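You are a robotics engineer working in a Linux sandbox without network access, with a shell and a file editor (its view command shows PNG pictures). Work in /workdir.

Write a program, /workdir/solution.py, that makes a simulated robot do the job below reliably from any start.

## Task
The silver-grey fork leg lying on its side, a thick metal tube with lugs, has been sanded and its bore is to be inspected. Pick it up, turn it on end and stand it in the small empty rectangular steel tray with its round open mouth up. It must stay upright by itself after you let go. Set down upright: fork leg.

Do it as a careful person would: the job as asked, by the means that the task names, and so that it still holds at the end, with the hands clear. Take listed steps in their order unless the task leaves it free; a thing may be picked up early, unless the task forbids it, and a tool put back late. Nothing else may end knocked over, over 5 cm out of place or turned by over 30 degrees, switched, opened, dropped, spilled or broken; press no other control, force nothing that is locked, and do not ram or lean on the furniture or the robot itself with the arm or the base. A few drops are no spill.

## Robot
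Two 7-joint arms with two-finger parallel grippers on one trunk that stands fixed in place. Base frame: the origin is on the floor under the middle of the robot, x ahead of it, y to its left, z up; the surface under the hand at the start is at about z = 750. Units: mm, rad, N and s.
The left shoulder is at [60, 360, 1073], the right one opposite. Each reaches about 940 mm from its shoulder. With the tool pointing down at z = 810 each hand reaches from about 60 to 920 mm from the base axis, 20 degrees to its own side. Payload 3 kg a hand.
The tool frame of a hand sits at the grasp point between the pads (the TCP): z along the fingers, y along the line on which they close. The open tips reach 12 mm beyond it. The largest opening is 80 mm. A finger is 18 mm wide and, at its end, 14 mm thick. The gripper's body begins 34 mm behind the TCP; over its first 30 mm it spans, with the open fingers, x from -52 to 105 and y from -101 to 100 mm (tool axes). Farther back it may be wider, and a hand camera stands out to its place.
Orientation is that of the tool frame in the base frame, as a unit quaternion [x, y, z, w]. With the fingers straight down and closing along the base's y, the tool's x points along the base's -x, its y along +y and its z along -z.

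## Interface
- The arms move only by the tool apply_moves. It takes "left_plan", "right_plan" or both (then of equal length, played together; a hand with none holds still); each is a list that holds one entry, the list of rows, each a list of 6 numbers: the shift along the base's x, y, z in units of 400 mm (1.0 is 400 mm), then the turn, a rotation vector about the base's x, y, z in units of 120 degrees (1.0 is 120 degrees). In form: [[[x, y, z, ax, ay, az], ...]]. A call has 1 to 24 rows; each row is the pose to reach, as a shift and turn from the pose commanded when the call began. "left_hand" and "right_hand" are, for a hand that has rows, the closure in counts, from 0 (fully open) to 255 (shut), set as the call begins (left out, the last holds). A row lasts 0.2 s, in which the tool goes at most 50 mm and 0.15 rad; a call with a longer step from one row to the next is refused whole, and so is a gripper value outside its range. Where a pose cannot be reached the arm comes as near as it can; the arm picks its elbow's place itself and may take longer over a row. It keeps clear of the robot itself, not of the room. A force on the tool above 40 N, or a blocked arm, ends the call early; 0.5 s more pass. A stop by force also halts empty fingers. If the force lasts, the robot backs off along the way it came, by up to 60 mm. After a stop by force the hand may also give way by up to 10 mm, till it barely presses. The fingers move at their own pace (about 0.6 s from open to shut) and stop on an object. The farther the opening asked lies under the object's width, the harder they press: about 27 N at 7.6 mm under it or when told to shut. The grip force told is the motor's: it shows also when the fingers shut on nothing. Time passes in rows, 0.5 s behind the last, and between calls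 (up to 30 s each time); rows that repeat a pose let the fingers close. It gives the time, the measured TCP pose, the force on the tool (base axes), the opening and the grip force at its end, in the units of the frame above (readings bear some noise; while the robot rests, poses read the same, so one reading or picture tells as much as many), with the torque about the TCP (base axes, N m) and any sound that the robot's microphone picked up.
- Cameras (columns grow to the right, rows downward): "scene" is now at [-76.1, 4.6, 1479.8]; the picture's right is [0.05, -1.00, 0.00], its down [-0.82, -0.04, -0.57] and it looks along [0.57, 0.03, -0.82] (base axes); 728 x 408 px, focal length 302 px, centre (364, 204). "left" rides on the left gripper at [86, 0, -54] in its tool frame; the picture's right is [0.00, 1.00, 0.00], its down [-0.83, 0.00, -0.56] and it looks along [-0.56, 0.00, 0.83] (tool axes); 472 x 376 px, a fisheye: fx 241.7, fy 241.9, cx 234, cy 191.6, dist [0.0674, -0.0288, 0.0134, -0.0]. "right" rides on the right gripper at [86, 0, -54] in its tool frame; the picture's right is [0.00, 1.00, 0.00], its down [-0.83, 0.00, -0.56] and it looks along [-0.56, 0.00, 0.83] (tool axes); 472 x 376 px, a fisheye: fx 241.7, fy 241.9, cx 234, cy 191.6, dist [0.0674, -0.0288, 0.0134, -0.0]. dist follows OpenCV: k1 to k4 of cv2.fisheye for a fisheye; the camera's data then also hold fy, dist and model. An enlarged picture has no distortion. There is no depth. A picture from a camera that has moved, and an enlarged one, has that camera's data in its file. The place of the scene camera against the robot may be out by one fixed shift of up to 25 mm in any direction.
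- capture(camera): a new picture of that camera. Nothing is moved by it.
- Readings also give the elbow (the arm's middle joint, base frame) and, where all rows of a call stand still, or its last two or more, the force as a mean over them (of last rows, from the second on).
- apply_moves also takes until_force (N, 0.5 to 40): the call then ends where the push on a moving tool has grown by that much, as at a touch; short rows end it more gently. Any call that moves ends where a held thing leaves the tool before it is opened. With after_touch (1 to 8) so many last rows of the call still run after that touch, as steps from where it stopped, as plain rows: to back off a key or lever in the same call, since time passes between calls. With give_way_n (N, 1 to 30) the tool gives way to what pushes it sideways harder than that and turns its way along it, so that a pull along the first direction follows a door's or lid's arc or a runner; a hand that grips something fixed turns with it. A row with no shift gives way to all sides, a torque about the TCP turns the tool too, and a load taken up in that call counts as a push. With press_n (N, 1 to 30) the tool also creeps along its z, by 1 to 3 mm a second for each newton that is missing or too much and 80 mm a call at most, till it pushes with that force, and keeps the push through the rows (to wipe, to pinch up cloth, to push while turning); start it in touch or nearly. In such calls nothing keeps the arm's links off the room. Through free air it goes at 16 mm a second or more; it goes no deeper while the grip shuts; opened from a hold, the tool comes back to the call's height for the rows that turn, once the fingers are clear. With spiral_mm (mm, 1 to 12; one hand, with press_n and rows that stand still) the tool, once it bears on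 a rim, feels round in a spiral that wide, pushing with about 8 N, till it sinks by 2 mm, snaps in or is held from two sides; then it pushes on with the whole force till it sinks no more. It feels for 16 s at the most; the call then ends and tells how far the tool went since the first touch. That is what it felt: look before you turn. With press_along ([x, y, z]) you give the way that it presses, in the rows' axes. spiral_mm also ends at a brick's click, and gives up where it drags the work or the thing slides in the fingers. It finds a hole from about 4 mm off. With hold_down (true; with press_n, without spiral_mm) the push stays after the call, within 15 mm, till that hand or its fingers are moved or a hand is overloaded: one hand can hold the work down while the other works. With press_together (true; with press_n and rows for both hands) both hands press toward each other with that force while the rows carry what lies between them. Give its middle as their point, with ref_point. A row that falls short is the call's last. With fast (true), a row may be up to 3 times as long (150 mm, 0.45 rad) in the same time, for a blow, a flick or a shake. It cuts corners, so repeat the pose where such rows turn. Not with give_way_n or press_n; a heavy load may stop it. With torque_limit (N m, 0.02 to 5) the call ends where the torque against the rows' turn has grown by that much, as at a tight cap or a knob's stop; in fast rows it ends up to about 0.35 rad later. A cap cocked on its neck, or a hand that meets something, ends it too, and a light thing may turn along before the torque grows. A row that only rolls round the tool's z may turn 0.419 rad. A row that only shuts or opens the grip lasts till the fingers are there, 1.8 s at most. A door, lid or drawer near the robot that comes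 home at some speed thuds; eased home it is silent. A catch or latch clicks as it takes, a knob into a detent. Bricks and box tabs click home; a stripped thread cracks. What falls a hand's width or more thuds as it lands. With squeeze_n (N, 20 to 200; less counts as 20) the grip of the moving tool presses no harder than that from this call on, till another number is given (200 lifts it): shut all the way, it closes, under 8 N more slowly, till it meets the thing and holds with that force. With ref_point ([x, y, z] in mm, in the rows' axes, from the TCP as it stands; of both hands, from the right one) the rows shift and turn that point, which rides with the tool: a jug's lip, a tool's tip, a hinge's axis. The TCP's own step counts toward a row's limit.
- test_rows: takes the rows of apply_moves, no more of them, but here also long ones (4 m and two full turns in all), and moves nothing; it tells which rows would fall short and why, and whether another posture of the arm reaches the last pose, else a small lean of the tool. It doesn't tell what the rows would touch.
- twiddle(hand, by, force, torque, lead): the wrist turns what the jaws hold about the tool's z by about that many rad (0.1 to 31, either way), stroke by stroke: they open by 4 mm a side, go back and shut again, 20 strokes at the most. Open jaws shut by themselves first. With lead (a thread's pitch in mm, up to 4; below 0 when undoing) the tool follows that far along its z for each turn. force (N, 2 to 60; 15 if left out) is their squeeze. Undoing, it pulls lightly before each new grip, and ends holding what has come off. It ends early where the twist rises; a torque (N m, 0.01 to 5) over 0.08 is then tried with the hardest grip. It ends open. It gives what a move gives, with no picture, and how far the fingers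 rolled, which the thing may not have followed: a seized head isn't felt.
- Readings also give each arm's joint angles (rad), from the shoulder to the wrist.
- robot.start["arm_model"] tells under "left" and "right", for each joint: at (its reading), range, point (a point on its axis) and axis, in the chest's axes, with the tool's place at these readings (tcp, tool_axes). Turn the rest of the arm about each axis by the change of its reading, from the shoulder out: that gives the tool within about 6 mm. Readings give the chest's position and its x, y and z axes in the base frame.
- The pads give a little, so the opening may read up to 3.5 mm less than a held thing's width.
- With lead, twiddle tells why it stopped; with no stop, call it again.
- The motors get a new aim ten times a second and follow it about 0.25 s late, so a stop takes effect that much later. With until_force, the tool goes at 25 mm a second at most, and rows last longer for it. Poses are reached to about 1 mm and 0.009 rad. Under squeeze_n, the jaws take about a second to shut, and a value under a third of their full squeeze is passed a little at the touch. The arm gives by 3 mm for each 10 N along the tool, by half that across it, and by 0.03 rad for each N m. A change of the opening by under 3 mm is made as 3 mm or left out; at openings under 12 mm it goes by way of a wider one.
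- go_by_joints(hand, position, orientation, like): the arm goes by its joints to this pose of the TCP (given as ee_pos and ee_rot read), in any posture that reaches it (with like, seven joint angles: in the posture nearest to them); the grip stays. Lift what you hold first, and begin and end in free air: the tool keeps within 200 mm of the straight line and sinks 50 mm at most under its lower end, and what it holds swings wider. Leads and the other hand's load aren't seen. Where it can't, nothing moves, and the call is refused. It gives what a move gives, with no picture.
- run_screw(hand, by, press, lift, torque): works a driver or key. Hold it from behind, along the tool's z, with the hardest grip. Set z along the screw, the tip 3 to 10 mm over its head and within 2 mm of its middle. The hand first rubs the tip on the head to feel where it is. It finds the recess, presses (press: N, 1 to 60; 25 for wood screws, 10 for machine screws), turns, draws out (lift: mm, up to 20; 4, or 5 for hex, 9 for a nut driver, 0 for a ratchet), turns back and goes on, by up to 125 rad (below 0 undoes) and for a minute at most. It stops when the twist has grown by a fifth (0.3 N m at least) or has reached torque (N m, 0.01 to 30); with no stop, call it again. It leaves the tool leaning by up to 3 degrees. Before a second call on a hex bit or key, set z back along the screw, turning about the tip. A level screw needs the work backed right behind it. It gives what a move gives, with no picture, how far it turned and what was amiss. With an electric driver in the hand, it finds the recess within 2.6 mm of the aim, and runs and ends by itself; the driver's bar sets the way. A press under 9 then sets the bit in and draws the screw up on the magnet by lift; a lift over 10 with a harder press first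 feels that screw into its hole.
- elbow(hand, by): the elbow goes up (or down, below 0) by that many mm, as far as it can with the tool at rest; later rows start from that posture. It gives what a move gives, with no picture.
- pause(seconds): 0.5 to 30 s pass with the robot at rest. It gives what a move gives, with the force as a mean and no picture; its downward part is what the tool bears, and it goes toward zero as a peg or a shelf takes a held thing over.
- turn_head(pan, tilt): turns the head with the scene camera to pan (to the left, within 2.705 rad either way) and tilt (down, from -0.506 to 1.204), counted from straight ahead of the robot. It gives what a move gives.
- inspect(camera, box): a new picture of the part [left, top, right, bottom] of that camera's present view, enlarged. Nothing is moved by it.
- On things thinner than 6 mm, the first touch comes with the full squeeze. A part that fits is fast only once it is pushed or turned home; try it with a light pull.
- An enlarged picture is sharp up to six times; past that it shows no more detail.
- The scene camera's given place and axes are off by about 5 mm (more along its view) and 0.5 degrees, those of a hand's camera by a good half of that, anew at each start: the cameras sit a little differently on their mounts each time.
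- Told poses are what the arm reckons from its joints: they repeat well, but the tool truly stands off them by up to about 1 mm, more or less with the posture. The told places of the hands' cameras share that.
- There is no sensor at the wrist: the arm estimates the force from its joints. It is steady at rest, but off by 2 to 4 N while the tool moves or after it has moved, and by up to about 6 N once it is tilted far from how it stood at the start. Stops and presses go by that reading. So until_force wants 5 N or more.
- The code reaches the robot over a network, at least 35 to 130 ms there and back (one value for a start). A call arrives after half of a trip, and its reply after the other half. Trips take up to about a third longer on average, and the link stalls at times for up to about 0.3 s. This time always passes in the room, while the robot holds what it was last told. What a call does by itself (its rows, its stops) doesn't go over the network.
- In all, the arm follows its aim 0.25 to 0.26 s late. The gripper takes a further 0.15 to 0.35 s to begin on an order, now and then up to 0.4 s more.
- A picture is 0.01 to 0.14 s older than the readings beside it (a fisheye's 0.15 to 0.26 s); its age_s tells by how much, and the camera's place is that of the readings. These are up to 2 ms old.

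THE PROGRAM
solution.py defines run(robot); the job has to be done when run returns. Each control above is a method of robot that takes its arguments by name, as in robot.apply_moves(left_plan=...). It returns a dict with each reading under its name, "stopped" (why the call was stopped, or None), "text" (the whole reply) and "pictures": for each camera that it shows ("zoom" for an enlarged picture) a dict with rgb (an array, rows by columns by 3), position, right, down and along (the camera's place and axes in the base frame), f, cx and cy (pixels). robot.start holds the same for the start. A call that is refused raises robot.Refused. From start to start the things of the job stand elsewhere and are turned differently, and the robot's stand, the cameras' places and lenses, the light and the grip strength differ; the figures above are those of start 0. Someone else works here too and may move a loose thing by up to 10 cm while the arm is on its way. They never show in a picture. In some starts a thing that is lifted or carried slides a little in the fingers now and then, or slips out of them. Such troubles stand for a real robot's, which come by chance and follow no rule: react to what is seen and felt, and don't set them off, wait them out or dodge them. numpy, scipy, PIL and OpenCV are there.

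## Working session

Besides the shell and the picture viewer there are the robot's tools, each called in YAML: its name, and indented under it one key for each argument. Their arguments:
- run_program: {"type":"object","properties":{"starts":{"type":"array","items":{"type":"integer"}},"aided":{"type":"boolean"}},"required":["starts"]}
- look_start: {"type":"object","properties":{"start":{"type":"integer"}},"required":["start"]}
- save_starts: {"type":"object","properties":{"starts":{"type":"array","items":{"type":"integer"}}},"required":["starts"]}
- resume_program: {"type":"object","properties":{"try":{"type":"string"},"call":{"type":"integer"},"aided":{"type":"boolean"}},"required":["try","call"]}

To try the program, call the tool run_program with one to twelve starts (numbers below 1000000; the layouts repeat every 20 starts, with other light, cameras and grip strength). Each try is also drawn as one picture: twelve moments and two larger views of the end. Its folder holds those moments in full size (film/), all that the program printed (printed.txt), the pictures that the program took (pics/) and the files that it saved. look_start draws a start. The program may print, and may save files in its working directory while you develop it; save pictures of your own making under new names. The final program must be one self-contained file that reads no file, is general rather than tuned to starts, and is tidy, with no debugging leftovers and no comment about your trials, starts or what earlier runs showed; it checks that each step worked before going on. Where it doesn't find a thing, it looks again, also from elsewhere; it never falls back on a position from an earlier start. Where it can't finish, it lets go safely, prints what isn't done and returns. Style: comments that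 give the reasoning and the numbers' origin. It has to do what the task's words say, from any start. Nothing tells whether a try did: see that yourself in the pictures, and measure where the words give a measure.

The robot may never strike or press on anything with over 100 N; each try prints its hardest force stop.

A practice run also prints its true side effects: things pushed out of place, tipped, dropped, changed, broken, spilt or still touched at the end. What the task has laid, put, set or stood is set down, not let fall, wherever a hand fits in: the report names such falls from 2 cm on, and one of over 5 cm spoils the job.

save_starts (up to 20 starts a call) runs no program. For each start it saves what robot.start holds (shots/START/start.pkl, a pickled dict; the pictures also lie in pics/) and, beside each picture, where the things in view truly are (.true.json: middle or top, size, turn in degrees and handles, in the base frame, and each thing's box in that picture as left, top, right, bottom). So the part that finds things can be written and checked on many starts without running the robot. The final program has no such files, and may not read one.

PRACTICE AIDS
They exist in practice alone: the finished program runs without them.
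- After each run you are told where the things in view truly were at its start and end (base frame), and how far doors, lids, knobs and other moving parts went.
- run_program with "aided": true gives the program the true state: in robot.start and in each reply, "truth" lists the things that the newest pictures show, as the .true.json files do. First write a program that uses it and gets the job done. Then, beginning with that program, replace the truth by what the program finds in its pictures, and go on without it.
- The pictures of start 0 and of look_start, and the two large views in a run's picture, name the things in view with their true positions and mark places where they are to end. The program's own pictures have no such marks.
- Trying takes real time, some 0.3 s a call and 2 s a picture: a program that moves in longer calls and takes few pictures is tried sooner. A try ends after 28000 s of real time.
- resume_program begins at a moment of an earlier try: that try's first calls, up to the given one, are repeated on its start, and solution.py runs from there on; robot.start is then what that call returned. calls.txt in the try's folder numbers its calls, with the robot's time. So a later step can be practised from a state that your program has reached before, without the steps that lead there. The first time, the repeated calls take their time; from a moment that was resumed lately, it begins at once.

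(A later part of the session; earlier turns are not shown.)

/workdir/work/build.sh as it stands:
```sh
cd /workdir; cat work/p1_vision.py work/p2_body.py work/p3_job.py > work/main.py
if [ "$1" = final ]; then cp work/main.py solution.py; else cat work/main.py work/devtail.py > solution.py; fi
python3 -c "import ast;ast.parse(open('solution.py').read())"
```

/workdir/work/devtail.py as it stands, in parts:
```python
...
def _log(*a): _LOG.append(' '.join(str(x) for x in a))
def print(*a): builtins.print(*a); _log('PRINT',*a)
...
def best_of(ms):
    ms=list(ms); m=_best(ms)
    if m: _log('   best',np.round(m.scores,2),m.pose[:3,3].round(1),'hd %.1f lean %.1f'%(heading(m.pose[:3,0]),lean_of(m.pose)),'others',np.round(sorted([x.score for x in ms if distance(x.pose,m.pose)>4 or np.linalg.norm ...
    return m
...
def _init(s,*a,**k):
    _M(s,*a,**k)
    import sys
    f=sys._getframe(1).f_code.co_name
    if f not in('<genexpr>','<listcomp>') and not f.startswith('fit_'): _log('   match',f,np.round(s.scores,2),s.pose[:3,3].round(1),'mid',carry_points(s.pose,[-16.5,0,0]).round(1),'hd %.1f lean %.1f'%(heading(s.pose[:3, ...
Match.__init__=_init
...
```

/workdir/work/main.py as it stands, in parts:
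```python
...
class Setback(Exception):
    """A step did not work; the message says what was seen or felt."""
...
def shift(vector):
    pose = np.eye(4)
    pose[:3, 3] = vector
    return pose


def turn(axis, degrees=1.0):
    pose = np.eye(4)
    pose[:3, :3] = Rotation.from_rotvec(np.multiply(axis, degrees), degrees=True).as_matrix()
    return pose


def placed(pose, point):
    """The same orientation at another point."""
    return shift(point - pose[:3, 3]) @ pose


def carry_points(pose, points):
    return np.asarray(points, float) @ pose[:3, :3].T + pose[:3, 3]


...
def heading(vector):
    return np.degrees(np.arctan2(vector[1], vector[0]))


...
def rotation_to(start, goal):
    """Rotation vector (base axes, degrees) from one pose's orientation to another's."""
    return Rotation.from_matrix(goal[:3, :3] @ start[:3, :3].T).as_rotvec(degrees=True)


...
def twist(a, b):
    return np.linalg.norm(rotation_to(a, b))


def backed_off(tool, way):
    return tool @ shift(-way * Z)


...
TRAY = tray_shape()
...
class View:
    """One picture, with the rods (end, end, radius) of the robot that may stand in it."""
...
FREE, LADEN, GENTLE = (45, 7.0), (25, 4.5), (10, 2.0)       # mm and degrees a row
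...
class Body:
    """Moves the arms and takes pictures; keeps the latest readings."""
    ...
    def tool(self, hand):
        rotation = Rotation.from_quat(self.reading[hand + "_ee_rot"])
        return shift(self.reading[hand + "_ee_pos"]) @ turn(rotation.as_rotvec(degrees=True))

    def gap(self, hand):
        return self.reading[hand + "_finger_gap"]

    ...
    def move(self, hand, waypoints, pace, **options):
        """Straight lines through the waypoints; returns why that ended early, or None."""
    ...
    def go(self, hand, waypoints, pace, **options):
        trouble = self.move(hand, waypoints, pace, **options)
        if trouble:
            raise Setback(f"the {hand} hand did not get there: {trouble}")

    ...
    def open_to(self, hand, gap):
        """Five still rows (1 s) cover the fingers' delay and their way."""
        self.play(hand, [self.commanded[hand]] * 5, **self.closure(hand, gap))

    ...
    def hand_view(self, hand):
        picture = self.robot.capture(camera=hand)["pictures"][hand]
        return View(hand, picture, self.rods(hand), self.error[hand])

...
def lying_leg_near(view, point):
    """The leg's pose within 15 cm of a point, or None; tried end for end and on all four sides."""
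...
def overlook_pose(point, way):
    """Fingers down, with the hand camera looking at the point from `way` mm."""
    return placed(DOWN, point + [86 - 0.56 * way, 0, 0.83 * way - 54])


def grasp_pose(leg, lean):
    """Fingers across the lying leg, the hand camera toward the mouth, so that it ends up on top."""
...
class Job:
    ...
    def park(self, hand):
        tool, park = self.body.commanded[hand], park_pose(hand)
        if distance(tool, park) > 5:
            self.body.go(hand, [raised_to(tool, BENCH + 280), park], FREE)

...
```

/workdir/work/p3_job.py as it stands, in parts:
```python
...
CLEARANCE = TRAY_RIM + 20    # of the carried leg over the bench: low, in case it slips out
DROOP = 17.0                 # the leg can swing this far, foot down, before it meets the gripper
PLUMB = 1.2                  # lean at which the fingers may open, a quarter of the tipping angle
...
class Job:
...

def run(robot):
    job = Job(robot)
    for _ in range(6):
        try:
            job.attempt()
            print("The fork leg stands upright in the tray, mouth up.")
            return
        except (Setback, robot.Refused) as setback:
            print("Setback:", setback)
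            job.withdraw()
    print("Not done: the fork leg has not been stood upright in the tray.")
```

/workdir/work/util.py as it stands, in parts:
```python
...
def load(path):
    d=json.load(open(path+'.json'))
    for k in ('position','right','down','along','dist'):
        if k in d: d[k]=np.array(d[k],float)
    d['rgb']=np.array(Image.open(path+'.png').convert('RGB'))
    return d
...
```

```bash
cd /workdir/work && sed -i 's/^DROOP = 17.0 /DROOP = 18.0 /' p3_job.py && python3 - <<'E'
s=open('devtail.py').read()
s=s.replace('''def run(robot):
    t=time.process_time()
''','''FAULTS=__FAULTS__
def _faults(robot):
    if not FAULTS: return
    rng=np.random.default_rng(int(abs(sum(robot.start['left_ee_pos'])+robot.start['pictures']['scene']['rgb'].sum())))
    tray=[t for t in robot.start['truth'] if t['name']=='small steel tray' and 'centre' in t]
    import os,json
    n=0
    try: n=int(open('/tmp/fault_counter').read())
    except Exception: pass
    try: open('/tmp/fault_counter','w').write(str(n+1))
    except Exception: pass
    f=FAULTS[rng.integers(len(FAULTS))] if not isinstance(FAULTS,dict) else FAULTS[min(FAULTS,key=lambda k:np.hypot(*(np.array(k)-tray[0]['centre'][:2])))]
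    builtins.print('FAULT',f); _log('FAULT',f)
    once=[True]
    def first():
        r=once[0]; once[0]=False; return r
    if f[0]=='drop':
        carry=Job.carry
        def c(s):
            if not first(): return carry(s)
            b=s.body; b.go(s.hand,s.path[:1],GENTLE); b.go(s.hand,s.path[1:f[1]+1],LADEN)
            b.open_to(s.hand,60); b.open_to(s.hand,0); raise Setback('dev drop')
        Job.carry=c
    if f[0] in('leg','tray'):
        survey=Job.survey
        def sv(s):
            leg=survey(s)
            if first():
                if f[0]=='leg': leg=placed(turn(Z,f[3])@leg,leg[:3,3]+[f[1],f[2],0])
                else: s.tray=shift([f[1],f[2],0])@s.tray
            return leg
        Job.survey=sv
    if f[0]=='late':
        near=lying_leg_near
        def ln(view,p):
            leg=near(view,p)
            return shift([f[1],f[2],0])@leg if view.camera!='scene' and first() else leg
        globals()['lying_leg_near']=ln
    if f[0]=='lean':
        gp=grasp_pose
        globals()['grasp_pose']=lambda leg,lean: gp(leg,f[1])
    if f[0]=='layback':
        td=Job.touch_down
        def t(s,h):
            r=td(s,h)
            if first(): raise Setback('dev layback')
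            return r
        Job.touch_down=t
    if f[0]=='blind':
        hv=Body.head_view
        def h(s,p,r):
            v=hv(s,p,r); pic=dict(v.picture); pic['rgb']=rng.integers(100,110,v.rgb.shape)
            return View('scene',pic,v.rods,v.error) if f[1]=='always' or {'survey':'survey','stands':'stands'}[f[1]] in [x.name for x in traceback.extract_stack()] else v
        Body.head_view=h
def run(robot):
    t=time.process_time(); _faults(robot)
''')
import re
a=s.index('    import os,json'); b=s.index('    f=FAULTS[')
s=s[:a]+s[b:]
s=s.replace("if f not in('<genexpr>','<listcomp>') and not f.startswith('fit_'):","if f not in('<genexpr>','<listcomp>'):")
s=s.replace("np.linalg.norm(rotation_to(x.pose,m.pose))>3])[::-1][:2],2))","twist(x.pose,m.pose)>3])[::-1][:2],2),'roll %.0f'%heading(m.pose[2,2:0:-1]),__import__('sys')._getframe(1).f_code.co_name)")
open('devtail.py','w').write(s)
open('build.sh','w').write('''cd /workdir; cat work/p1_vision.py work/p2_body.py work/p3_job.py > work/main.py
if [ "$1" = final ]; then cp work/main.py solution.py; else cat work/main.py work/devtail.py | sed "s/__FAULTS__/${1:-None}/" > solution.py; fi
python3 -c "import ast;ast.parse(open('solution.py').read())"
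''')
E
cat > lg.sh <<'E'
# compact log
grep -v -e ' inspect ' -e ' capture ' -e 'every row is in reach' /workdir/runs/$1/log.txt | sed -E "s/ q \[[^]]*\] ez [0-9.]+//; s/ TRAY \[([0-9.-]+), ([0-9.-]+),.*/ T \1 \2/; s/\.0([], ])/\1/g; s/\{'(scene|left|right)': \[.*//; s/ +/ /g" | cut -c1-190
E
sh build.sh "{(490,-219):('drop',4),(500,-391):('drop',6),(532,-312):('drop',8),(518,-348):('layback',),(567,-273):('lean',20),(451,-53):('drop',7),(433,-349):('tray',60,80),(548,-158):('blind','survey')}"; grep -n '^FAULTS' ../solution.py
```

```text
990:FAULTS={(490,-219):('drop',4),(500,-391):('drop',6),(532,-312):('drop',8),(518,-348):('layback',),(567,-273):('lean',20),(451,-53):('drop',7),(433,-349):('tray',60,80),(548,-158):('blind','survey')}
```

run_program:
  starts: [0,1,3,4,5,6,7,8]
  aided: true

```text
start 0: the program ran to its end; ended at 462 s after 245 calls; force stops 0; side effects: fork leg was dropped, not set down; picture: runs/010_start0/film.png
truly, at the start (base frame, mm): fork leg middle [775.0, 146.0, 772.0], turned -103.0 degrees; small steel tray top [490.0, -219.0, 754.0], turned -15.0 degrees; small steel tray middle [490.0, -219.0, 766.0], turned -15.0 degrees; 14 mm socket middle [723.0, 418.0, 769.0], turned -90.0 degrees; red screwdriver middle [677.0, 480.0, 770.0], turned -32.0 degrees; blue pliers middle [773.0, 492.0, 764.0], turned 16.0 degrees; club hammer middle [812.0, 557.0, 789.0], turned -163.0 degrees; blue pliers handle middle [750.0, 507.0, 763.0], turned to 0.0 degrees (shut 0.0, open 30.0); T-handle socket wrench middle [788.0, 477.0, 765.0], turned -149.0 degrees; wrench battery middle [742.0, -410.0, 784.0], turned -133.0 degrees; ratchet handle middle [729.0, 572.0, 804.0], turned -165.0 degrees; tool tray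 middle [794.0, 523.0, 775.0], turned -143.0 degrees; emery cloth strip middle [864.0, 55.0, 757.0], its own corners [[798.0, 98.0, 757.0], [906.0, -9.0, 756.0], [927.0, 9.0, 757.0], [819.0, 116.0, 757.0]], 100% lying open; 10 mm spanner middle [837.0, 493.0, 756.0], turned -143.0 degrees; round red rag middle [871.0, 44.0, 753.0], its own corners [[777.0, 88.0, 753.0], [829.0, -47.0, 753.0], [961.0, 2.0, 753.0], [915.0, 137.0, 753.0]], 100% lying open; 12 mm spanner middle [819.0, 519.0, 756.0], turned -142.0 degrees
truly, at the end (base frame, mm): fork leg middle [653.0, -136.0, 781.0], turned 165.0 degrees; small steel tray top [489.0, -220.0, 754.0], turned -15.0 degrees; small steel tray middle [489.0, -220.0, 766.0], turned -15.0 degrees; wrench battery middle [742.0, -410.0, 784.0], turned -133.0 degrees
truly, parts that move: blue pliers handle turns from 0 (shut) to 30 (open) degrees: 0 at the start, 0 to 0 on the way, 0 at the end
FAULT ('drop', 4)
Setback: dev drop
Setback: the hand camera does not show the leg
Setback: no hand can bring the leg from there to the tray
Setback: the hand camera does not show the leg
Setback: the hand camera does not show the leg
Setback: the hand camera does not show the leg
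Not done: the fork leg has not been stood upright in the tray.

start 1: the program ran to its end; ended at 243 s after 145 calls; force stops 0; side effects: none; picture: runs/010_start1/film.png
truly, at the start (base frame, mm): fork leg middle [775.0, 96.0, 772.0], turned -103.0 degrees; small steel tray top [500.0, -391.0, 754.0], turned 151.0 degrees; small steel tray middle [500.0, -391.0, 766.0], turned 151.0 degrees; wrench battery middle [742.0, -459.0, 784.0], turned -133.0 degrees; wrench battery release key middle [713.0, -506.0, 783.0], turned to -0.0 degrees (shut 0.0, open 12.0); wrench trigger middle [805.0, -552.0, 783.0], slid to -0.0 (shut 0.0, open 7.0); impact wrench middle [813.0, -550.0, 783.0], turned -133.0 degrees; 14 mm socket middle [722.0, 369.0, 769.0], turned -90.0 degrees; emery cloth strip middle [864.0, 5.0, 757.0], its own corners [[798.0, 48.0, 757.0], [906.0, -58.0, 756.0], [927.0, -41.0, 757.0], [819.0, 66.0, 757.0]], 100% lying open; red screwdriver middle [677.0, 430.0, 770.0], turned -32.0 degrees; wrench anvil middle [784.0, -664.0, 781.0], turned to 0.0 degrees (shut 0.0, open 360.0); round red rag middle [871.0, -6.0, 753.0], its own corners [[777.0, 38.0, 753.0], [829.0, -97.0, 753.0], [961.0, -48.0, 753.0], [915.0, 87.0, 753.0]], 100% lying open
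truly, at the end (base frame, mm): fork leg middle [500.0, -391.0, 916.0], turned 45.0 degrees; small steel tray top [499.0, -390.0, 754.0], turned 152.0 degrees; small steel tray middle [499.0, -390.0, 766.0], turned 152.0 degrees; wrench battery release key middle [713.0, -506.0, 783.0], turned to -0.0 degrees (shut 0.0, open 12.0); wrench battery middle [742.0, -459.0, 784.0], turned -133.0 degrees; green cloth middle [587.0, -805.0, 762.0], its own corners [[496.0, -830.0, 751.0], [574.0, -882.0, 751.0], [641.0, -772.0, 751.0], [483.0, -775.0, 751.0]], 46% lying open; wrench trigger middle [805.0, -552.0, 783.0], slid to -0.0 (shut 0.0, open 7.0)
truly, parts that move: wrench battery release key turns from 0 (shut) to 12 (open) degrees: -0 at the start, -0 to -0 on the way, -0 at the end; wrench trigger slides from 0 (shut) to 7 (open) mm: -0 at the start, -0 to -0 on the way, -0 at the end; wrench anvil turns from 0 (shut) to 360 (open) degrees: 0 at the start, 0 to 0 on the way, 0 at the end; blue pliers handle turns from 0 (shut) to 30 (open) degrees: 0 at the start, 0 to 0 on the way, 0 at the end; wrench direction switch slides from 0 (shut) to 3 (open) mm: 0 at the start, 0 to 0 on the way, 0 at the end
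FAULT ('drop', 6)
Setback: dev drop
Setback: the right hand did not get there: stopped in row 7 (right hand): the held thing left the tool; the commanded pose is now the measured one
Setback: the right hand did not get there: stopped in row 5 (right hand): the held thing left the tool; the commanded pose is now the measured one
Setback: the right hand did not get there: stopped in row 10 (right hand): the held thing left the tool; the commanded pose is now the measured one
The fork leg stands upright in the tray, mouth up.

start 3: the program ran to its end; ended at 388 s after 341 calls; force stops 0; side effects: none; picture: runs/010_start3/film.png
truly, at the start (base frame, mm): fork leg middle [775.0, 146.0, 772.0], turned -103.0 degrees; small steel tray top [532.0, -312.0, 754.0], turned -10.0 degrees; small steel tray middle [532.0, -312.0, 766.0], turned -10.0 degrees; wrench battery release key middle [713.0, -456.0, 783.0], turned to -0.0 degrees (shut 0.0, open 12.0); wrench battery middle [742.0, -409.0, 784.0], turned -133.0 degrees; 14 mm socket middle [722.0, 419.0, 769.0], turned -90.0 degrees; red screwdriver middle [677.0, 480.0, 770.0], turned -32.0 degrees; wrench trigger middle [805.0, -502.0, 783.0], slid to -0.0 (shut 0.0, open 7.0); blue pliers middle [773.0, 492.0, 764.0], turned 16.0 degrees; club hammer middle [812.0, 557.0, 789.0], turned -163.0 degrees; emery cloth strip middle [864.0, 55.0, 757.0], its own corners [[798.0, 98.0, 757.0], [906.0, -8.0, 756.0], [927.0, 9.0, 757.0], [819.0, 116.0, 757.0]], 100% lying open; blue pliers handle middle [750.0, 507.0, 763.0], turned to 0.0 degrees (shut 0.0, open 30.0); impact wrench middle [813.0, -500.0, 783.0], turned -133.0 degrees; T-handle socket wrench middle [788.0, 477.0, 765.0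], turned -149.0 degrees; round red rag middle [871.0, 44.0, 753.0], its own corners [[777.0, 88.0, 753.0], [829.0, -47.0, 753.0], [961.0, 2.0, 753.0], [915.0, 137.0, 753.0]], 100% lying open
truly, at the end (base frame, mm): fork leg middle [226.0, -61.0, 65.0], turned 141.0 degrees; small steel tray top [544.0, -314.0, 754.0], turned -10.0 degrees
truly, parts that move: wrench battery release key turns from 0 (shut) to 12 (open) degrees: -0 at the start, -0 to -0 on the way, -0 at the end; wrench trigger slides from 0 (shut) to 7 (open) mm: -0 at the start, -0 to -0 on the way, -0 at the end; blue pliers handle turns from 0 (shut) to 30 (open) degrees: 0 at the start, 0 to 0 on the way, 0 at the end; wrench anvil turns from 0 (shut) to 360 (open) degrees: 0 at the start, 0 to 0 on the way, 0 at the end
FAULT ('drop', 8)
Setback: dev drop
Setback: no hand can bring the leg from there to the tray
Setback: no hand can bring the leg from there to the tray
Setback: the hand camera does not show the leg
Setback: the hand camera does not show the leg
Setback: the hand camera does not show the leg
Not done: the fork leg has not been stood upright in the tray.

start 4: the program ran to its end; ended at 193 s after 94 calls; force stops 0; side effects: none; picture: runs/010_start4/film.png
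truly, at the start (base frame, mm): fork leg middle [775.0, 146.0, 772.0], turned -103.0 degrees; small steel tray top [518.0, -348.0, 754.0], turned -24.0 degrees; small steel tray middle [518.0, -348.0, 766.0], turned -24.0 degrees; wrench battery middle [742.0, -409.0, 784.0], turned -133.0 degrees; wrench battery release key middle [713.0, -456.0, 783.0], turned to -0.0 degrees (shut 0.0, open 12.0); wrench trigger middle [805.0, -502.0, 783.0], slid to -0.0 (shut 0.0, open 7.0); impact wrench middle [813.0, -500.0, 783.0], turned -133.0 degrees; wrench anvil middle [784.0, -614.0, 781.0], turned to 0.0 degrees (shut 0.0, open 360.0); emery cloth strip middle [864.0, 55.0, 757.0], its own corners [[798.0, 98.0, 757.0], [906.0, -8.0, 756.0], [927.0, 9.0, 757.0], [819.0, 116.0, 757.0]], 100% lying open; 14 mm socket middle [722.0, 419.0, 769.0], turned -90.0 degrees
truly, at the end (base frame, mm): fork leg middle [517.0, -347.0, 916.0], turned -109.0 degrees; small steel tray top [518.0, -348.0, 754.0], turned -24.0 degrees; small steel tray middle [518.0, -348.0, 766.0], turned -24.0 degrees; wrench battery middle [742.0, -409.0, 784.0], turned -133.0 degrees; wrench battery release key middle [713.0, -456.0, 783.0], turned to -0.0 degrees (shut 0.0, open 12.0); wrench trigger middle [805.0, -502.0, 783.0], slid to -0.0 (shut 0.0, open 7.0); wrench direction switch middle [833.0, -497.0, 783.0], slid to 0.0 (shut 0.0, open 3.0); impact wrench middle [813.0, -500.0, 783.0], turned -133.0 degrees
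truly, parts that move: wrench battery release key turns from 0 (shut) to 12 (open) degrees: -0 at the start, -0 to -0 on the way, -0 at the end; wrench trigger slides from 0 (shut) to 7 (open) mm: -0 at the start, -0 to -0 on the way, -0 at the end; wrench anvil turns from 0 (shut) to 360 (open) degrees: 0 at the start, 0 to 0 on the way, 0 at the end; blue pliers handle turns from 0 (shut) to 30 (open) degrees: 0 at the start, 0 to 0 on the way, 0 at the end; wrench direction switch slides from 0 (shut) to 3 (open) mm: 0 at the start, 0 to 0 on the way, 0 at the end
FAULT ('layback',)
Setback: dev layback
Setback: the left hand did not get there: stopped in row 5 (left hand): the held thing left the tool; the commanded pose is now the measured one
The fork leg stands upright in the tray, mouth up.

start 5: the program ran to its end; ended at 153 s after 80 calls; force stops 0; side effects: none; picture: runs/010_start5/film.png
truly, at the start (base frame, mm): fork leg middle [825.0, 146.0, 772.0], turned -103.0 degrees; small steel tray top [567.0, -273.0, 754.0], turned 80.0 degrees; small steel tray middle [567.0, -273.0, 766.0], turned 80.0 degrees; wrench battery middle [792.0, -410.0, 784.0], turned -133.0 degrees; wrench battery release key middle [763.0, -456.0, 783.0], turned to -0.0 degrees (shut 0.0, open 12.0); 14 mm socket middle [773.0, 418.0, 769.0], turned -90.0 degrees; wrench trigger middle [855.0, -502.0, 783.0], slid to -0.0 (shut 0.0, open 7.0); red screwdriver middle [727.0, 480.0, 770.0], turned -32.0 degrees; impact wrench middle [863.0, -500.0, 783.0], turned -133.0 degrees; club hammer middle [862.0, 557.0, 789.0], turned -163.0 degrees; blue pliers middle [823.0, 492.0, 764.0], turned 16.0 degrees
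truly, at the end (base frame, mm): fork leg middle [568.0, -273.0, 916.0], turned -100.0 degrees; small steel tray top [567.0, -273.0, 754.0], turned 80.0 degrees; small steel tray middle [567.0, -273.0, 766.0], turned 80.0 degrees; wrench battery middle [792.0, -410.0, 784.0], turned -133.0 degrees; wrench battery release key middle [763.0, -456.0, 783.0], turned to -0.0 degrees (shut 0.0, open 12.0); emery cloth strip middle [917.0, 54.0, 757.0], its own corners [[852.0, 99.0, 757.0], [958.0, -10.0, 756.0], [979.0, 7.0, 757.0], [873.0, 116.0, 757.0]], 100% lying open; round red rag middle [921.0, 44.0, 753.0], its own corners [[827.0, 87.0, 753.0], [879.0, -47.0, 753.0], [1011.0, 2.0, 753.0], [965.0, 137.0, 753.0]], 100% lying open
truly, parts that move: wrench battery release key turns from 0 (shut) to 12 (open) degrees: -0 at the start, -0 to -0 on the way, -0 at the end; wrench trigger slides from 0 (shut) to 7 (open) mm: -0 at the start, -0 to -0 on the way, -0 at the end; blue pliers handle turns from 0 (shut) to 30 (open) degrees: 0 at the start, 0 to 0 on the way, 0 at the end; wrench direction switch slides from 0 (shut) to 3 (open) mm: 0 at the start, 0 to 0 on the way, 0 at the end
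FAULT ('lean', 20)
Setback: the leg is no longer where it was seen
Setback: the left hand did not get there: stopped in row 5 (left hand): the held thing left the tool; the commanded pose is now the measured one
The fork leg stands upright in the tray, mouth up.

start 6: the program ran to its end; ended at 557 s after 235 calls; force stops 1, the hardest at 40 N; side effects: small tray was pushed out of place; picture: runs/010_start6/film.png
truly, at the start (base frame, mm): fork leg middle [725.0, 96.0, 772.0], turned -103.0 degrees; small steel tray top [451.0, -53.0, 754.0], turned 28.0 degrees; 14 mm socket middle [672.0, 368.0, 769.0], turned -90.0 degrees; red screwdriver middle [627.0, 430.0, 770.0], turned -32.0 degrees; club hammer middle [762.0, 507.0, 789.0], turned -163.0 degrees; blue pliers middle [723.0, 442.0, 764.0], turned 16.0 degrees; ratchet handle middle [679.0, 522.0, 804.0], turned -165.0 degrees; blue pliers handle middle [700.0, 457.0, 763.0], turned to 0.0 degrees (shut 0.0, open 30.0); T-handle socket wrench middle [738.0, 427.0, 765.0], turned -149.0 degrees; tool tray middle [744.0, 473.0, 775.0], turned -143.0 degrees; small steel tray middle [451.0, -53.0, 766.0], turned 28.0 degrees; 17 mm spanner middle [703.0, 527.0, 756.0], turned -145.0 degrees; yellow pliers middle [754.0, 521.0, 762.0], turned 20.0 degrees; 14 mm spanner middle [747.0, 497.0, 756.0], turned -144.0 degrees; 12 mm spanner middle [769.0, 469.0, 756.0], turned -142.0 degrees; 10 mm spanner middle [787.0, 443.0, 756.0], turned -143.0 degrees
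truly, at the end (base frame, mm): fork leg middle [755.0, 121.0, 797.0], turned 151.0 degrees; small steel tray top [768.0, 182.0, 754.0], turned 87.0 degrees
truly, parts that move: blue pliers handle turns from 0 (shut) to 30 (open) degrees: 0 at the start, 0 to 0 on the way, -0 at the end
FAULT ('drop', 7)
Setback: dev drop
Setback: the fork leg was not found
Setback: the fork leg was not found
Setback: the fork leg was not found
Setback: the fork leg was not found
Setback: no hand can bring the leg from there to the tray
Not done: the fork leg has not been stood upright in the tray.

start 7: the program ran to its end; ended at 78 s after 44 calls; force stops 0; side effects: none; picture: runs/010_start7/film.png
truly, at the start (base frame, mm): fork leg middle [725.0, 96.0, 772.0], turned -103.0 degrees; small steel tray top [433.0, -349.0, 754.0], turned 12.0 degrees; small steel tray middle [433.0, -349.0, 766.0], turned 12.0 degrees; wrench battery middle [692.0, -459.0, 784.0], turned -133.0 degrees; 14 mm socket middle [672.0, 369.0, 769.0], turned -90.0 degrees; emery cloth strip middle [814.0, 5.0, 757.0], its own corners [[748.0, 48.0, 757.0], [856.0, -58.0, 756.0], [877.0, -41.0, 757.0], [769.0, 66.0, 757.0]], 100% lying open; round red rag middle [821.0, -6.0, 753.0], its own corners [[727.0, 38.0, 753.0], [779.0, -97.0, 753.0], [911.0, -48.0, 753.0], [865.0, 87.0, 753.0]], 100% lying open; red screwdriver middle [627.0, 430.0, 770.0], turned -32.0 degrees; blue pliers middle [723.0, 442.0, 764.0], turned 16.0 degrees; wrench trigger middle [755.0, -552.0, 783.0], slid to -0.0 (shut 0.0, open 7.0)
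truly, at the end (base frame, mm): fork leg middle [432.0, -349.0, 916.0], turned -103.0 degrees; small steel tray top [433.0, -349.0, 754.0], turned 12.0 degrees; small steel tray middle [433.0, -349.0, 766.0], turned 12.0 degrees; wrench battery middle [692.0, -459.0, 784.0], turned -133.0 degrees; wrench battery release key middle [663.0, -506.0, 783.0], turned to -0.0 degrees (shut 0.0, open 12.0)
truly, parts that move: wrench trigger slides from 0 (shut) to 7 (open) mm: -0 at the start, -0 to -0 on the way, -0 at the end; blue pliers handle turns from 0 (shut) to 30 (open) degrees: 0 at the start, 0 to 0 on the way, 0 at the end; wrench battery release key turns from 0 (shut) to 12 (open) degrees: -0 at the start, -0 to -0 on the way, -0 at the end; wrench direction switch slides from 0 (shut) to 3 (open) mm: 0 at the start, 0 to 0 on the way, 0 at the end
FAULT ('tray', 60, 80)
The fork leg stands upright in the tray, mouth up.

start 8: the program ran to its end; ended at 152 s after 77 calls; force stops 0; side effects: none; picture: runs/010_start8/film.png
truly, at the start (base frame, mm): fork leg middle [825.0, 146.0, 772.0], turned -103.0 degrees; small steel tray top [548.0, -158.0, 754.0], turned 74.0 degrees; small steel tray middle [548.0, -158.0, 766.0], turned 74.0 degrees; 14 mm socket middle [772.0, 419.0, 769.0], turned -90.0 degrees; red screwdriver middle [727.0, 480.0, 770.0], turned -32.0 degrees; wrench battery middle [792.0, -409.0, 784.0], turned -133.0 degrees; wrench battery release key middle [763.0, -456.0, 783.0], turned to -0.0 degrees (shut 0.0, open 12.0); club hammer middle [862.0, 557.0, 789.0], turned -163.0 degrees; blue pliers middle [823.0, 492.0, 764.0], turned 16.0 degrees; blue pliers handle middle [800.0, 507.0, 763.0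], turned to 0.0 degrees (shut 0.0, open 30.0); ratchet handle middle [779.0, 572.0, 804.0], turned -165.0 degrees; T-handle socket wrench middle [838.0, 477.0, 765.0], turned -149.0 degrees; tool tray middle [844.0, 523.0, 775.0], turned -143.0 degrees; wrench trigger middle [855.0, -502.0, 783.0], slid to -0.0 (shut 0.0, open 7.0); 10 mm spanner middle [887.0, 493.0, 756.0], turned -143.0 degrees; 17 mm spanner middle [803.0, 578.0, 756.0], turned -145.0 degrees
truly, at the end (base frame, mm): fork leg middle [548.0, -158.0, 916.0], turned -94.0 degrees; small steel tray top [548.0, -158.0, 754.0], turned 74.0 degrees; small steel tray middle [548.0, -158.0, 766.0], turned 74.0 degrees; emery cloth strip middle [914.0, 55.0, 757.0], its own corners [[848.0, 98.0, 757.0], [956.0, -8.0, 756.0], [977.0, 9.0, 757.0], [869.0, 116.0, 757.0]], 100% lying open; round red rag middle [921.0, 44.0, 753.0], its own corners [[827.0, 88.0, 753.0], [879.0, -47.0, 753.0], [1011.0, 2.0, 753.0], [965.0, 137.0, 753.0]], 100% lying open
truly, parts that move: wrench battery release key turns from 0 (shut) to 12 (open) degrees: -0 at the start, -0 to -0 on the way, -0 at the end; blue pliers handle turns from 0 (shut) to 30 (open) degrees: 0 at the start, 0 to 0 on the way, 0 at the end; wrench trigger slides from 0 (shut) to 7 (open) mm: -0 at the start, -0 to -0 on the way, -0 at the end
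FAULT ('blind', 'survey')
The fork leg stands upright in the tray, mouth up.
```

```bash
cd /workdir/work && sh lg.sh 010_start1 | grep -v -e best -e 'match ' -e test_rows | sed -n '7,62p' | cut -c1-150; echo; sh lg.sh 010_start4 | grep -v -e best -e 'match ' -e test_rows | sed -n '11,31p'| cut -c1-150; echo;  sh lg.sh 010_start5 | grep -v -e best -e test_rows | sed -n '4,28p'| cut -c1-150
```

```text
16 left 5 {'until_force': 10} t 36.3 [769.7, 76.8, 772.7] Fz 1.9 gap 66 0 LEG [775, 96, 772] -103 tilt 89
18 left 5 {'left_hand': 255} t 38.6 [769.7, 76.7, 772.8] Fz 2 gap 39 25.4 LEG [774, 96, 772] -102 tilt 89
19 left 11 t 41.4 [770, 76.2, 874.5] Fz -5 gap 39 24.9 LEG [774, 95, 868] -103 tilt 73
20 left 18 t 45.5 [564.9, -275.7, 981.5] Fz -5.2 gap 39 25.5 LEG [565, -274, 961] -112 tilt 8 T 500 -391.0
21 left 5 {'left_hand': 64} t 47.5 [564.6, -275.4, 980.3] Fz 1.3 gap 60 0 LEG [506, -424, 802] -112 tilt 89 T 500 -391.0
22 left 5 {'left_hand': 255} t 49.6 [564.6, -275.4, 980.3] Fz 1.2 gap 0 19.8 LEG [506, -424, 802] -112 tilt 89 T 500 -391.0
PRINT Setback: dev drop
23 pause LEG [506, -424, 802] -112 tilt 89 T 500 -391.0
24 left 5 {'left_hand': 45} t 53.3 [564.6, -275.4, 980.3] Fz 1.2 gap 65.4 0 LEG [506, -424, 802] -112 tilt 89 T 500 -391.0
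25 left 9 t 55.6 [592.7, -206.8, 1010.7] Fz 0.9 gap 65.4 0 LEG [506, -424, 802] -112 tilt 89 T 500 -391.0
26 left 23 t 60.8 [329.8, 680.3, 1230.4] Fz 0.5 gap 65.4 0.1 LEG [506, -424, 802] -112 tilt 89
39 right 8 {'right_hand': 45} t 76.1 [424.8, -447.1, 979.4] Fz 0.1 gap 66 0 LEG [506, -424, 802] -112 tilt 89 T 500 -391.0
42 right 12 t 82.8 [499.5, -440.7, 862.2] Fz -1.2 gap 66 0.1 LEG [506, -424, 802] -112 tilt 89 T 500 -391.0
44 right 2 t 84.2 [499.3, -441.3, 841.7] Fz -1.9 gap 66 0 LEG [506, -424, 802] -112 tilt 89 T 500 -391.0
45 right 4 {'until_force': 10} t 86.3 [499.3, -441.7, 801.5] Fz 1.3 gap 66 0.1 LEG [506, -424, 802] -112 tilt 89 T 500 -391.0
47 right 5 {'right_hand': 255} t 88.4 [499, -441.7, 801.4] Fz 1.2 gap 39 24.7 LEG [506, -424, 802] -112 tilt 89 T 500 -391.0
48 right 8 t 90.2 [499.8, -441.5, 864.1] Fz -0.2 gap 0 19.3 stopped in row 7 (right hand): the held thing left the tool; the commanded LEG [502, -427,
PRINT Setback: the right hand did not get there: stopped in row 7 (right hand): the held thing left the tool; the commanded pose is now the measured o
49 pause LEG [502, -427, 801] -114 tilt 89 T 500 -391.0
50 right 5 {'right_hand': 45} t 93.9 [499.8, -441.6, 864] Fz -0.3 gap 65.7 0.1 LEG [502, -427, 801] -114 tilt 89 T 500 -391.0
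51 right 8 t 96 [500.3, -440.7, 944.5] Fz 0.2 gap 65.7 0.1 LEG [502, -427, 801] -114 tilt 89 T 500 -391.0
52 right 12 t 99 [330.1, -680.3, 1229.9] Fz -0.2 gap 65.7 0.1 LEG [502, -427, 801] -114 tilt 89
65 right 8 {'right_hand': 45} t 115 [422.3, -450.8, 977.7] Fz 1 gap 65.7 0.1 LEG [502, -427, 801] -114 tilt 89 T 500 -391.0
68 right 12 t 121.7 [496.5, -445.1, 860.6] Fz 1.6 gap 65.7 0 LEG [502, -427, 801] -114 tilt 89 T 500 -391.0
70 right 3 t 123.2 [496.3, -444.6, 840.5] Fz 2.1 gap 65.7 0.1 LEG [502, -427, 801] -114 tilt 89 T 500 -391.0
71 right 5 {'until_force': 10} t 125.3 [495.7, -444.8, 800.7] Fz 0.2 gap 65.7 0.1 LEG [502, -427, 801] -114 tilt 89 T 500 -391.0
73 right 5 {'right_hand': 255} t 127.4 [495.4, -445, 800.4] Fz 0.5 gap 39 25.1 LEG [503, -427, 801] -114 tilt 89 T 500 -391.0
74 right 8 t 128.8 [496.2, -444.6, 845.3] Fz 0.1 gap 29.1 0.1 stopped in row 5 (right hand): the held thing left the tool; the commanded LEG [503, -42
PRINT Setback: the right hand did not get there: stopped in row 5 (right hand): the held thing left the tool; the commanded pose is now the measured o
75 pause LEG [503, -429, 801] -114 tilt 89 T 500 -391.0
76 right 5 {'right_hand': 45} t 132.5 [496.1, -444.6, 845.3] Fz 0.5 gap 66 0 LEG [503, -429, 801] -114 tilt 89 T 500 -391.0
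77 right 8 t 134.7 [496.3, -443.2, 924.9] Fz -1 gap 66 0 LEG [503, -429, 801] -114 tilt 89 T 500 -391.0
78 right 13 t 138 [329.7, -680.4, 1230] Fz -0.4 gap 66 0.1 LEG [503, -429, 801] -114 tilt 89
91 right 8 {'right_hand': 45} t 152.4 [422.7, -453.3, 977.9] Fz -0.4 gap 66 0.1 LEG [503, -429, 801] -114 tilt 89 T 500 -391.0
94 right 12 t 158.6 [497.8, -445.3, 860] Fz -0.3 gap 66 0 LEG [503, -429, 801] -114 tilt 89 T 500 -391.0
96 right 3 t 160 [499.5, -446.9, 838.9] Fz -0.5 gap 66 0.1 LEG [503, -429, 801] -114 tilt 89 T 500 -391.0
97 right 4 {'until_force': 10} t 162.1 [498.8, -448, 798.6] Fz -0.8 gap 66 0 LEG [503, -429, 801] -114 tilt 89 T 500 -391.0
99 right 5 {'right_hand': 255} t 164.2 [498.3, -447.8, 798.5] Fz -0.5 gap 39 25.1 LEG [506, -430, 801] -113 tilt 89 T 500 -391.0
100 right 8 t 166.3 [498.8, -447.3, 872.4] Fz -5.7 gap 38.7 25.1 LEG [503, -437, 840] -116 tilt 64 T 500 -391.0
101 right 17 t 168.8 [497.4, -434.2, 872.8] Fz 0.1 gap 0 18.4 stopped in row 10 (right hand): the held thing left the tool; the commanded LEG [494, -4
PRINT Setback: the right hand did not get there: stopped in row 10 (right hand): the held thing left the tool; the commanded pose is now the measured 
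102 pause LEG [494, -433, 790] -90 tilt 83 T 499 -390.0
103 right 5 {'right_hand': 45} t 172.5 [497.3, -434.2, 872.6] Fz 0 gap 66 0 LEG [494, -433, 790] -90 tilt 83 T 499 -390.0
104 right 8 t 174.6 [496.9, -433.1, 952.3] Fz -0.4 gap 66 0 LEG [494, -433, 790] -90 tilt 83 T 499 -390.0
105 right 18 t 178.8 [330.1, -680.2, 1229.6] Fz -1.3 gap 66 0.1 LEG [494, -433, 790] -90 tilt 83
116 right 8 {'right_hand': 45} t 192.8 [416.1, -454.5, 973.1] Fz -1 gap 66 0.1 LEG [494, -433, 790] -90 tilt 83 T 499 -390.0
119 right 15 t 199.9 [496.5, -445.6, 850.2] Fz -0.6 gap 66 0 LEG [494, -433, 790] -90 tilt 83 T 499 -390.0
121 right 3 t 201.3 [495.2, -447.6, 829.2] Fz 0.2 gap 66 0.1 LEG [494, -433, 790] -90 tilt 83 T 499 -390.0
122 right 5 {'until_force': 10} t 203.5 [494.7, -452.4, 789.2] Fz 0.9 gap 66 0.1 LEG [494, -433, 790] -90 tilt 83 T 499 -390.0
124 right 5 {'right_hand': 255} t 205.5 [494.4, -452.3, 789.2] Fz 0.6 gap 39 24.8 LEG [494, -433, 790] -90 tilt 83 T 499 -390.0
125 right 11 t 208.3 [494.5, -452.4, 890.7] Fz -7.1 gap 39 24.8 LEG [495, -433, 886] -90 tilt 69 T 499 -390.0
126 right 20 t 212.8 [493.8, -417.5, 929.3] Fz -7.2 gap 39 24.8 LEG [477, -414, 920] -11 tilt 53 T 499 -390.0
127 right 20 t 219.8 [492.6, -392, 978.9] Fz -6.1 gap 39 24.9 LEG [494, -390, 959] 45 tilt 13 T 499 -390.0
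132 right 8 t 225.5 [502.2, -388.3, 947.4] Fz -5.3 gap 39 25.2 LEG [500, -390, 928] 45 tilt 0 T 499 -390.0
136 right 11 {'until_force': 6} t 230.9 [502.3, -387.8, 935.4] Fz -2.5 gap 39 25.4 stopped in row 7 (right hand): the force on the tool changed by as 
140 right 5 {'right_hand': 0} t 236.4 [502.2, -387.8, 935.7] Fz 2.6 gap 79.8 0.1 LEG [500, -390, 916] 45 tilt 0 T 499 -390.0

21 left 12 t 49.9 [502.3, -350, 980.3] Fz -5.1 gap 38.9 30.4 LEG [501, -353, 965] -110 tilt 7 T 518 -348.0
26 left 6 t 56.2 [517.9, -348, 946.1] Fz -4.8 gap 38.9 30.6 LEG [517, -349, 930] -110 tilt 0 T 518 -348.0
30 left 11 {'until_force': 6} t 62.5 [517.3, -348.7, 932.2] Fz -4.7 gap 38.9 30.3 stopped in row 9 (left hand): the force on the tool changed by as mu
PRINT Setback: dev layback
31 pause LEG [517, -350, 916] -110 tilt 0 T 518 -348.0
32 left 15 t 67.8 [624.8, -128.6, 970.8] Fz -5.5 gap 38.9 30 LEG [627, -121, 956] -107 tilt 33 T 518 -348.0
33 left 14 t 71.2 [770.5, 130.9, 872.8] Fz -5 gap 38.9 30 LEG [774, 145, 867] -103 tilt 75
34 left 11 {'until_force': 10} t 75.8 [770.9, 130.7, 774.8] Fz 0.1 gap 38.9 29.5 LEG [774, 146, 772] -101 tilt 89
35 left 5 {'left_hand': 45} t 78.3 [770.6, 130.9, 774.8] Fz -0.2 gap 65.9 0.1 LEG [774, 146, 772] -102 tilt 89
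36 left 9 t 80.7 [771, 131.9, 852.9] Fz 0.8 gap 65.9 0 LEG [774, 146, 772] -102 tilt 89
37 left 21 t 85.5 [329.9, 680.8, 1229.9] Fz 0.9 gap 65.9 0 LEG [774, 146, 772] -102 tilt 89
45 left 16 {'left_hand': 45} t 102.5 [689.8, 129.8, 965.3] Fz 1.4 gap 65.9 0.1 LEG [774, 146, 772] -102 tilt 89
48 left 14 t 109.7 [770.9, 132.5, 832.9] Fz 1.1 gap 65.9 0 LEG [774, 146, 772] -102 tilt 89
50 left 2 t 111.1 [769.7, 132.7, 812.5] Fz 0.9 gap 65.9 0.1 LEG [774, 146, 772] -102 tilt 89
51 left 5 {'until_force': 10} t 113.3 [770.3, 131.3, 773.3] Fz -0.1 gap 65.9 0 LEG [774, 146, 772] -102 tilt 89
53 left 5 {'left_hand': 255} t 115.7 [770.3, 131.3, 773.1] Fz -0.3 gap 38.9 30.1 LEG [774, 147, 772] -98 tilt 89
54 left 11 t 117.2 [769.7, 131.1, 816.8] Fz -0.4 gap 0 21.7 stopped in row 5 (left hand): the held thing left the tool; the commanded p LEG [772, 147,
PRINT Setback: the left hand did not get there: stopped in row 5 (left hand): the held thing left the tool; the commanded pose is now the measured one
55 pause LEG [772, 147, 772] -102 tilt 89
56 left 5 {'left_hand': 45} t 121.1 [769.7, 131.2, 816.5] Fz -0.7 gap 65.9 0.1 LEG [772, 147, 772] -102 tilt 89
57 left 9 t 123.5 [769.8, 132.9, 896.5] Fz 1.1 gap 65.9 0 LEG [772, 147, 772] -102 tilt 89

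10 left 17 {'left_hand': 45} t 25.6 [726.4, 133.9, 965.8] Fz -0.4 gap 66 0.1 LEG [825, 146, 772] -103 tilt 89
13 left 14 t 32.6 [803.6, 133.6, 838.8] Fz 2.1 gap 66 0.1 LEG [825, 146, 772] -103 tilt 89
 match check_unmoved [0.45] [826.7 134.8 768.7] mid [830.3 150.9 769.2] hd -102.6 lean 91.7 {}
PRINT Setback: the leg is no longer where it was seen
15 pause LEG [825, 146, 772] -103 tilt 89
16 left 8 t 36.4 [776.5, 139.8, 913.4] Fz 0.4 gap 66 0.1 LEG [825, 146, 772] -103 tilt 89
17 left 20 t 40.9 [329.4, 679.9, 1229.9] Fz 1.7 gap 66 0 LEG [825, 146, 772] -103 tilt 89
25 left 17 {'left_hand': 45} t 58.3 [726.5, 135.2, 967.3] Fz 0.4 gap 66 0 LEG [825, 146, 772] -103 tilt 89
28 left 14 t 65.8 [803.6, 133.7, 839] Fz 1.6 gap 66 0.1 LEG [825, 146, 772] -103 tilt 89
 match check_unmoved [0.7] [822.4 132.2 775.4] mid [826.1 148.3 775.4] hd -103 lean 89.7 {}
 match pick [0.78 0.69] [821.4 128.4 775.6] mid [825.1 144.5 775.4] hd -102.8 lean 89.2 
30 left 2 t 67 [804.6, 132.2, 820.7] Fz 1.7 gap 66 0 LEG [825, 146, 772] -103 tilt 89
31 left 5 {'until_force': 10} t 69.2 [817.7, 128.8, 783] Fz 1.9 gap 66 0.1 LEG [825, 146, 772] -103 tilt 89
 match check_unmoved [0.7] [822. 128.2 773.6] mid [825.6 144.3 773.4] hd -102.7 lean 89.3 
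33 left 5 {'left_hand': 255} t 71.2 [817.6, 129, 786.7] Fz 7.9 gap 41 36 LEG [825, 146, 773] -15 tilt 89
34 left 11 t 74 [817.9, 129.2, 888.1] Fz -4.9 gap 38.9 35.8 LEG [828, 142, 868] -54 tilt 74
35 left 24 t 75.4 [774.8, 65.7, 926.7] Fz 3.7 gap 0 28.1 stopped in row 5 (left hand): the held thing left the tool; the commanded p LEG [829, 57, 773
PRINT Setback: the left hand did not get there: stopped in row 5 (left hand): the held thing left the tool; the commanded pose is now the measured one
36 pause LEG [829, 57, 773] -15 tilt 89 T 567 -273.0
37 left 5 {'left_hand': 45} t 79.1 [774.8, 65.5, 926.6] Fz 3.4 gap 65.8 0.1 LEG [829, 57, 773] -15 tilt 89 T 567 -273.0
38 left 8 t 81.2 [756.6, 92, 999.7] Fz 1 gap 65.8 0 LEG [829, 57, 773] -15 tilt 89
39 left 18 t 85.4 [330.3, 679.6, 1230] Fz 1.2 gap 65.8 0.3 LEG [829, 57, 773] -15 tilt 89
47 left 18 {'left_hand': 45} t 102.4 [735.8, 45.9, 965.4] Fz 2.3 gap 65.8 0 LEG [829, 57, 773] -15 tilt 89 T 567 -273.0
50 left 15 t 109.8 [808.4, 40.5, 838.3] Fz 0.4 gap 65.8 0.1 LEG [829, 57, 773] -15 tilt 89 T 567 -273.0
 match check_unmoved [0.71] [828.8 38.9 772. ] mid [830.1 55.4 771.9] hd -94.6 lean 89.6 
```

```bash
cd /workdir/work && python3 - <<'E'
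import pickle
R=pickle.load(open('../runs/010_start1/rec.pkl','rb'))
print(R[48][2]['text'][:700])
print([t for t in R[47][2]['truth'] if t['name']=='fork leg'])
E
cat > exp_grip.py <<'E'

def run(robot):
    job=Job(robot); b=job.body; out=[]
    job.park('left'); job.park('right')
    def L():
        t=[t for t in b.robot.capture(camera='left')['truth'] if t['name']=='fork leg' and 'centre' in t]
        return t[0]
    b.go('left',[overlook_pose(np.array([770,130,772.]),300)],FREE,left_hand=45)
    for at,deep in [(179,0),(173,0),(179,5),(173,5),(179,0),(173,0),(179,5),(173,5)]:
        far=b.hand_view('left'); t=L()
        leg=lying_leg_near(far,np.array(t['centre']))
        if leg is None: print('lost'); break
        leg=placed(leg,np.array(t['centre'])+16.5*leg[:3,0])
        g=grasp_pose(leg,0)@shift([at-178,0,deep])
        b.move('left',[backed_off(g,130),backed_off(g,40)],FREE); s0=b.move('left',[g],GENTLE,until_force=10)
        b.open_to('left',0); line=f"at {at} deep {deep} {s0 and 'BLOCKED'} F {b.reading['left_grip_force']} gap {b.gap('left')}:"
        def rel():
            t=L(); p=carry_points(np.linalg.inv(b.tool('left')),t['centre']); return f" ({p[0]:.0f},{p[2]:.0f},{90-t['tilt']})"
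        line+=rel()
        for h in (30,100,60):
            s=b.move('left',[shift(h*Z)@g],GENTLE); line+=rel()+('LOST' if s else '')
            if s: break
        if not s: b.move('left',[g],GENTLE,until_force=10)
        b.open_to('left',66); print(line)
        b.move('left',[backed_off(g,130),overlook_pose(leg[:3,3],300)],FREE)
E
cat main.py exp_grip.py > ../solution.py
```

```text
clock: 90.2
left_ee_pos: [329.5, 680.2, 1230.2]
left_ee_rot: [0.0, 1.0, 0.001, 0.001]
left_ft_force: [-0.9, -1.0, 0.0]
left_moment: [0.19, 0.07, 0.21]
left_finger_gap: 65.4
left_grip_force: 0.0
left_joint angles: [-0.298, -0.499, -0.44, 2.108, -0.208, 1.491, -0.675]
left_elbow: [-33.1, 368.0, 1386.1]
right_ee_pos: [499.8, -441.5, 864.1]
right_ee_rot: [-0.556, 0.831, -0.005, -0.006]
right_ft_force: [-1.8, 1.7, -0.2]
right_moment: [-0.24, -0.41, -0.33]
right_finger_gap: 0.0
right_grip_force: 19.3
right_joint angles: [0.096, 0.11, -0.269, 2.576, 0.031, 0.463, -1.379]
right_elbow: [174.9, -371.0, 1378.0]
right joints allow a turn about the tool's z of: [3.491, -2.269]
chest position: [-0.1, 0.0,
[{'name': 'fork leg', 'centre': [506.0, -424.0, 802.0], 'size': [49.0, 88.0, 324.0], 'yaw': -112.0, 'tilt': 89, 'foot_top_z': [774.0, 830.0]}]
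```

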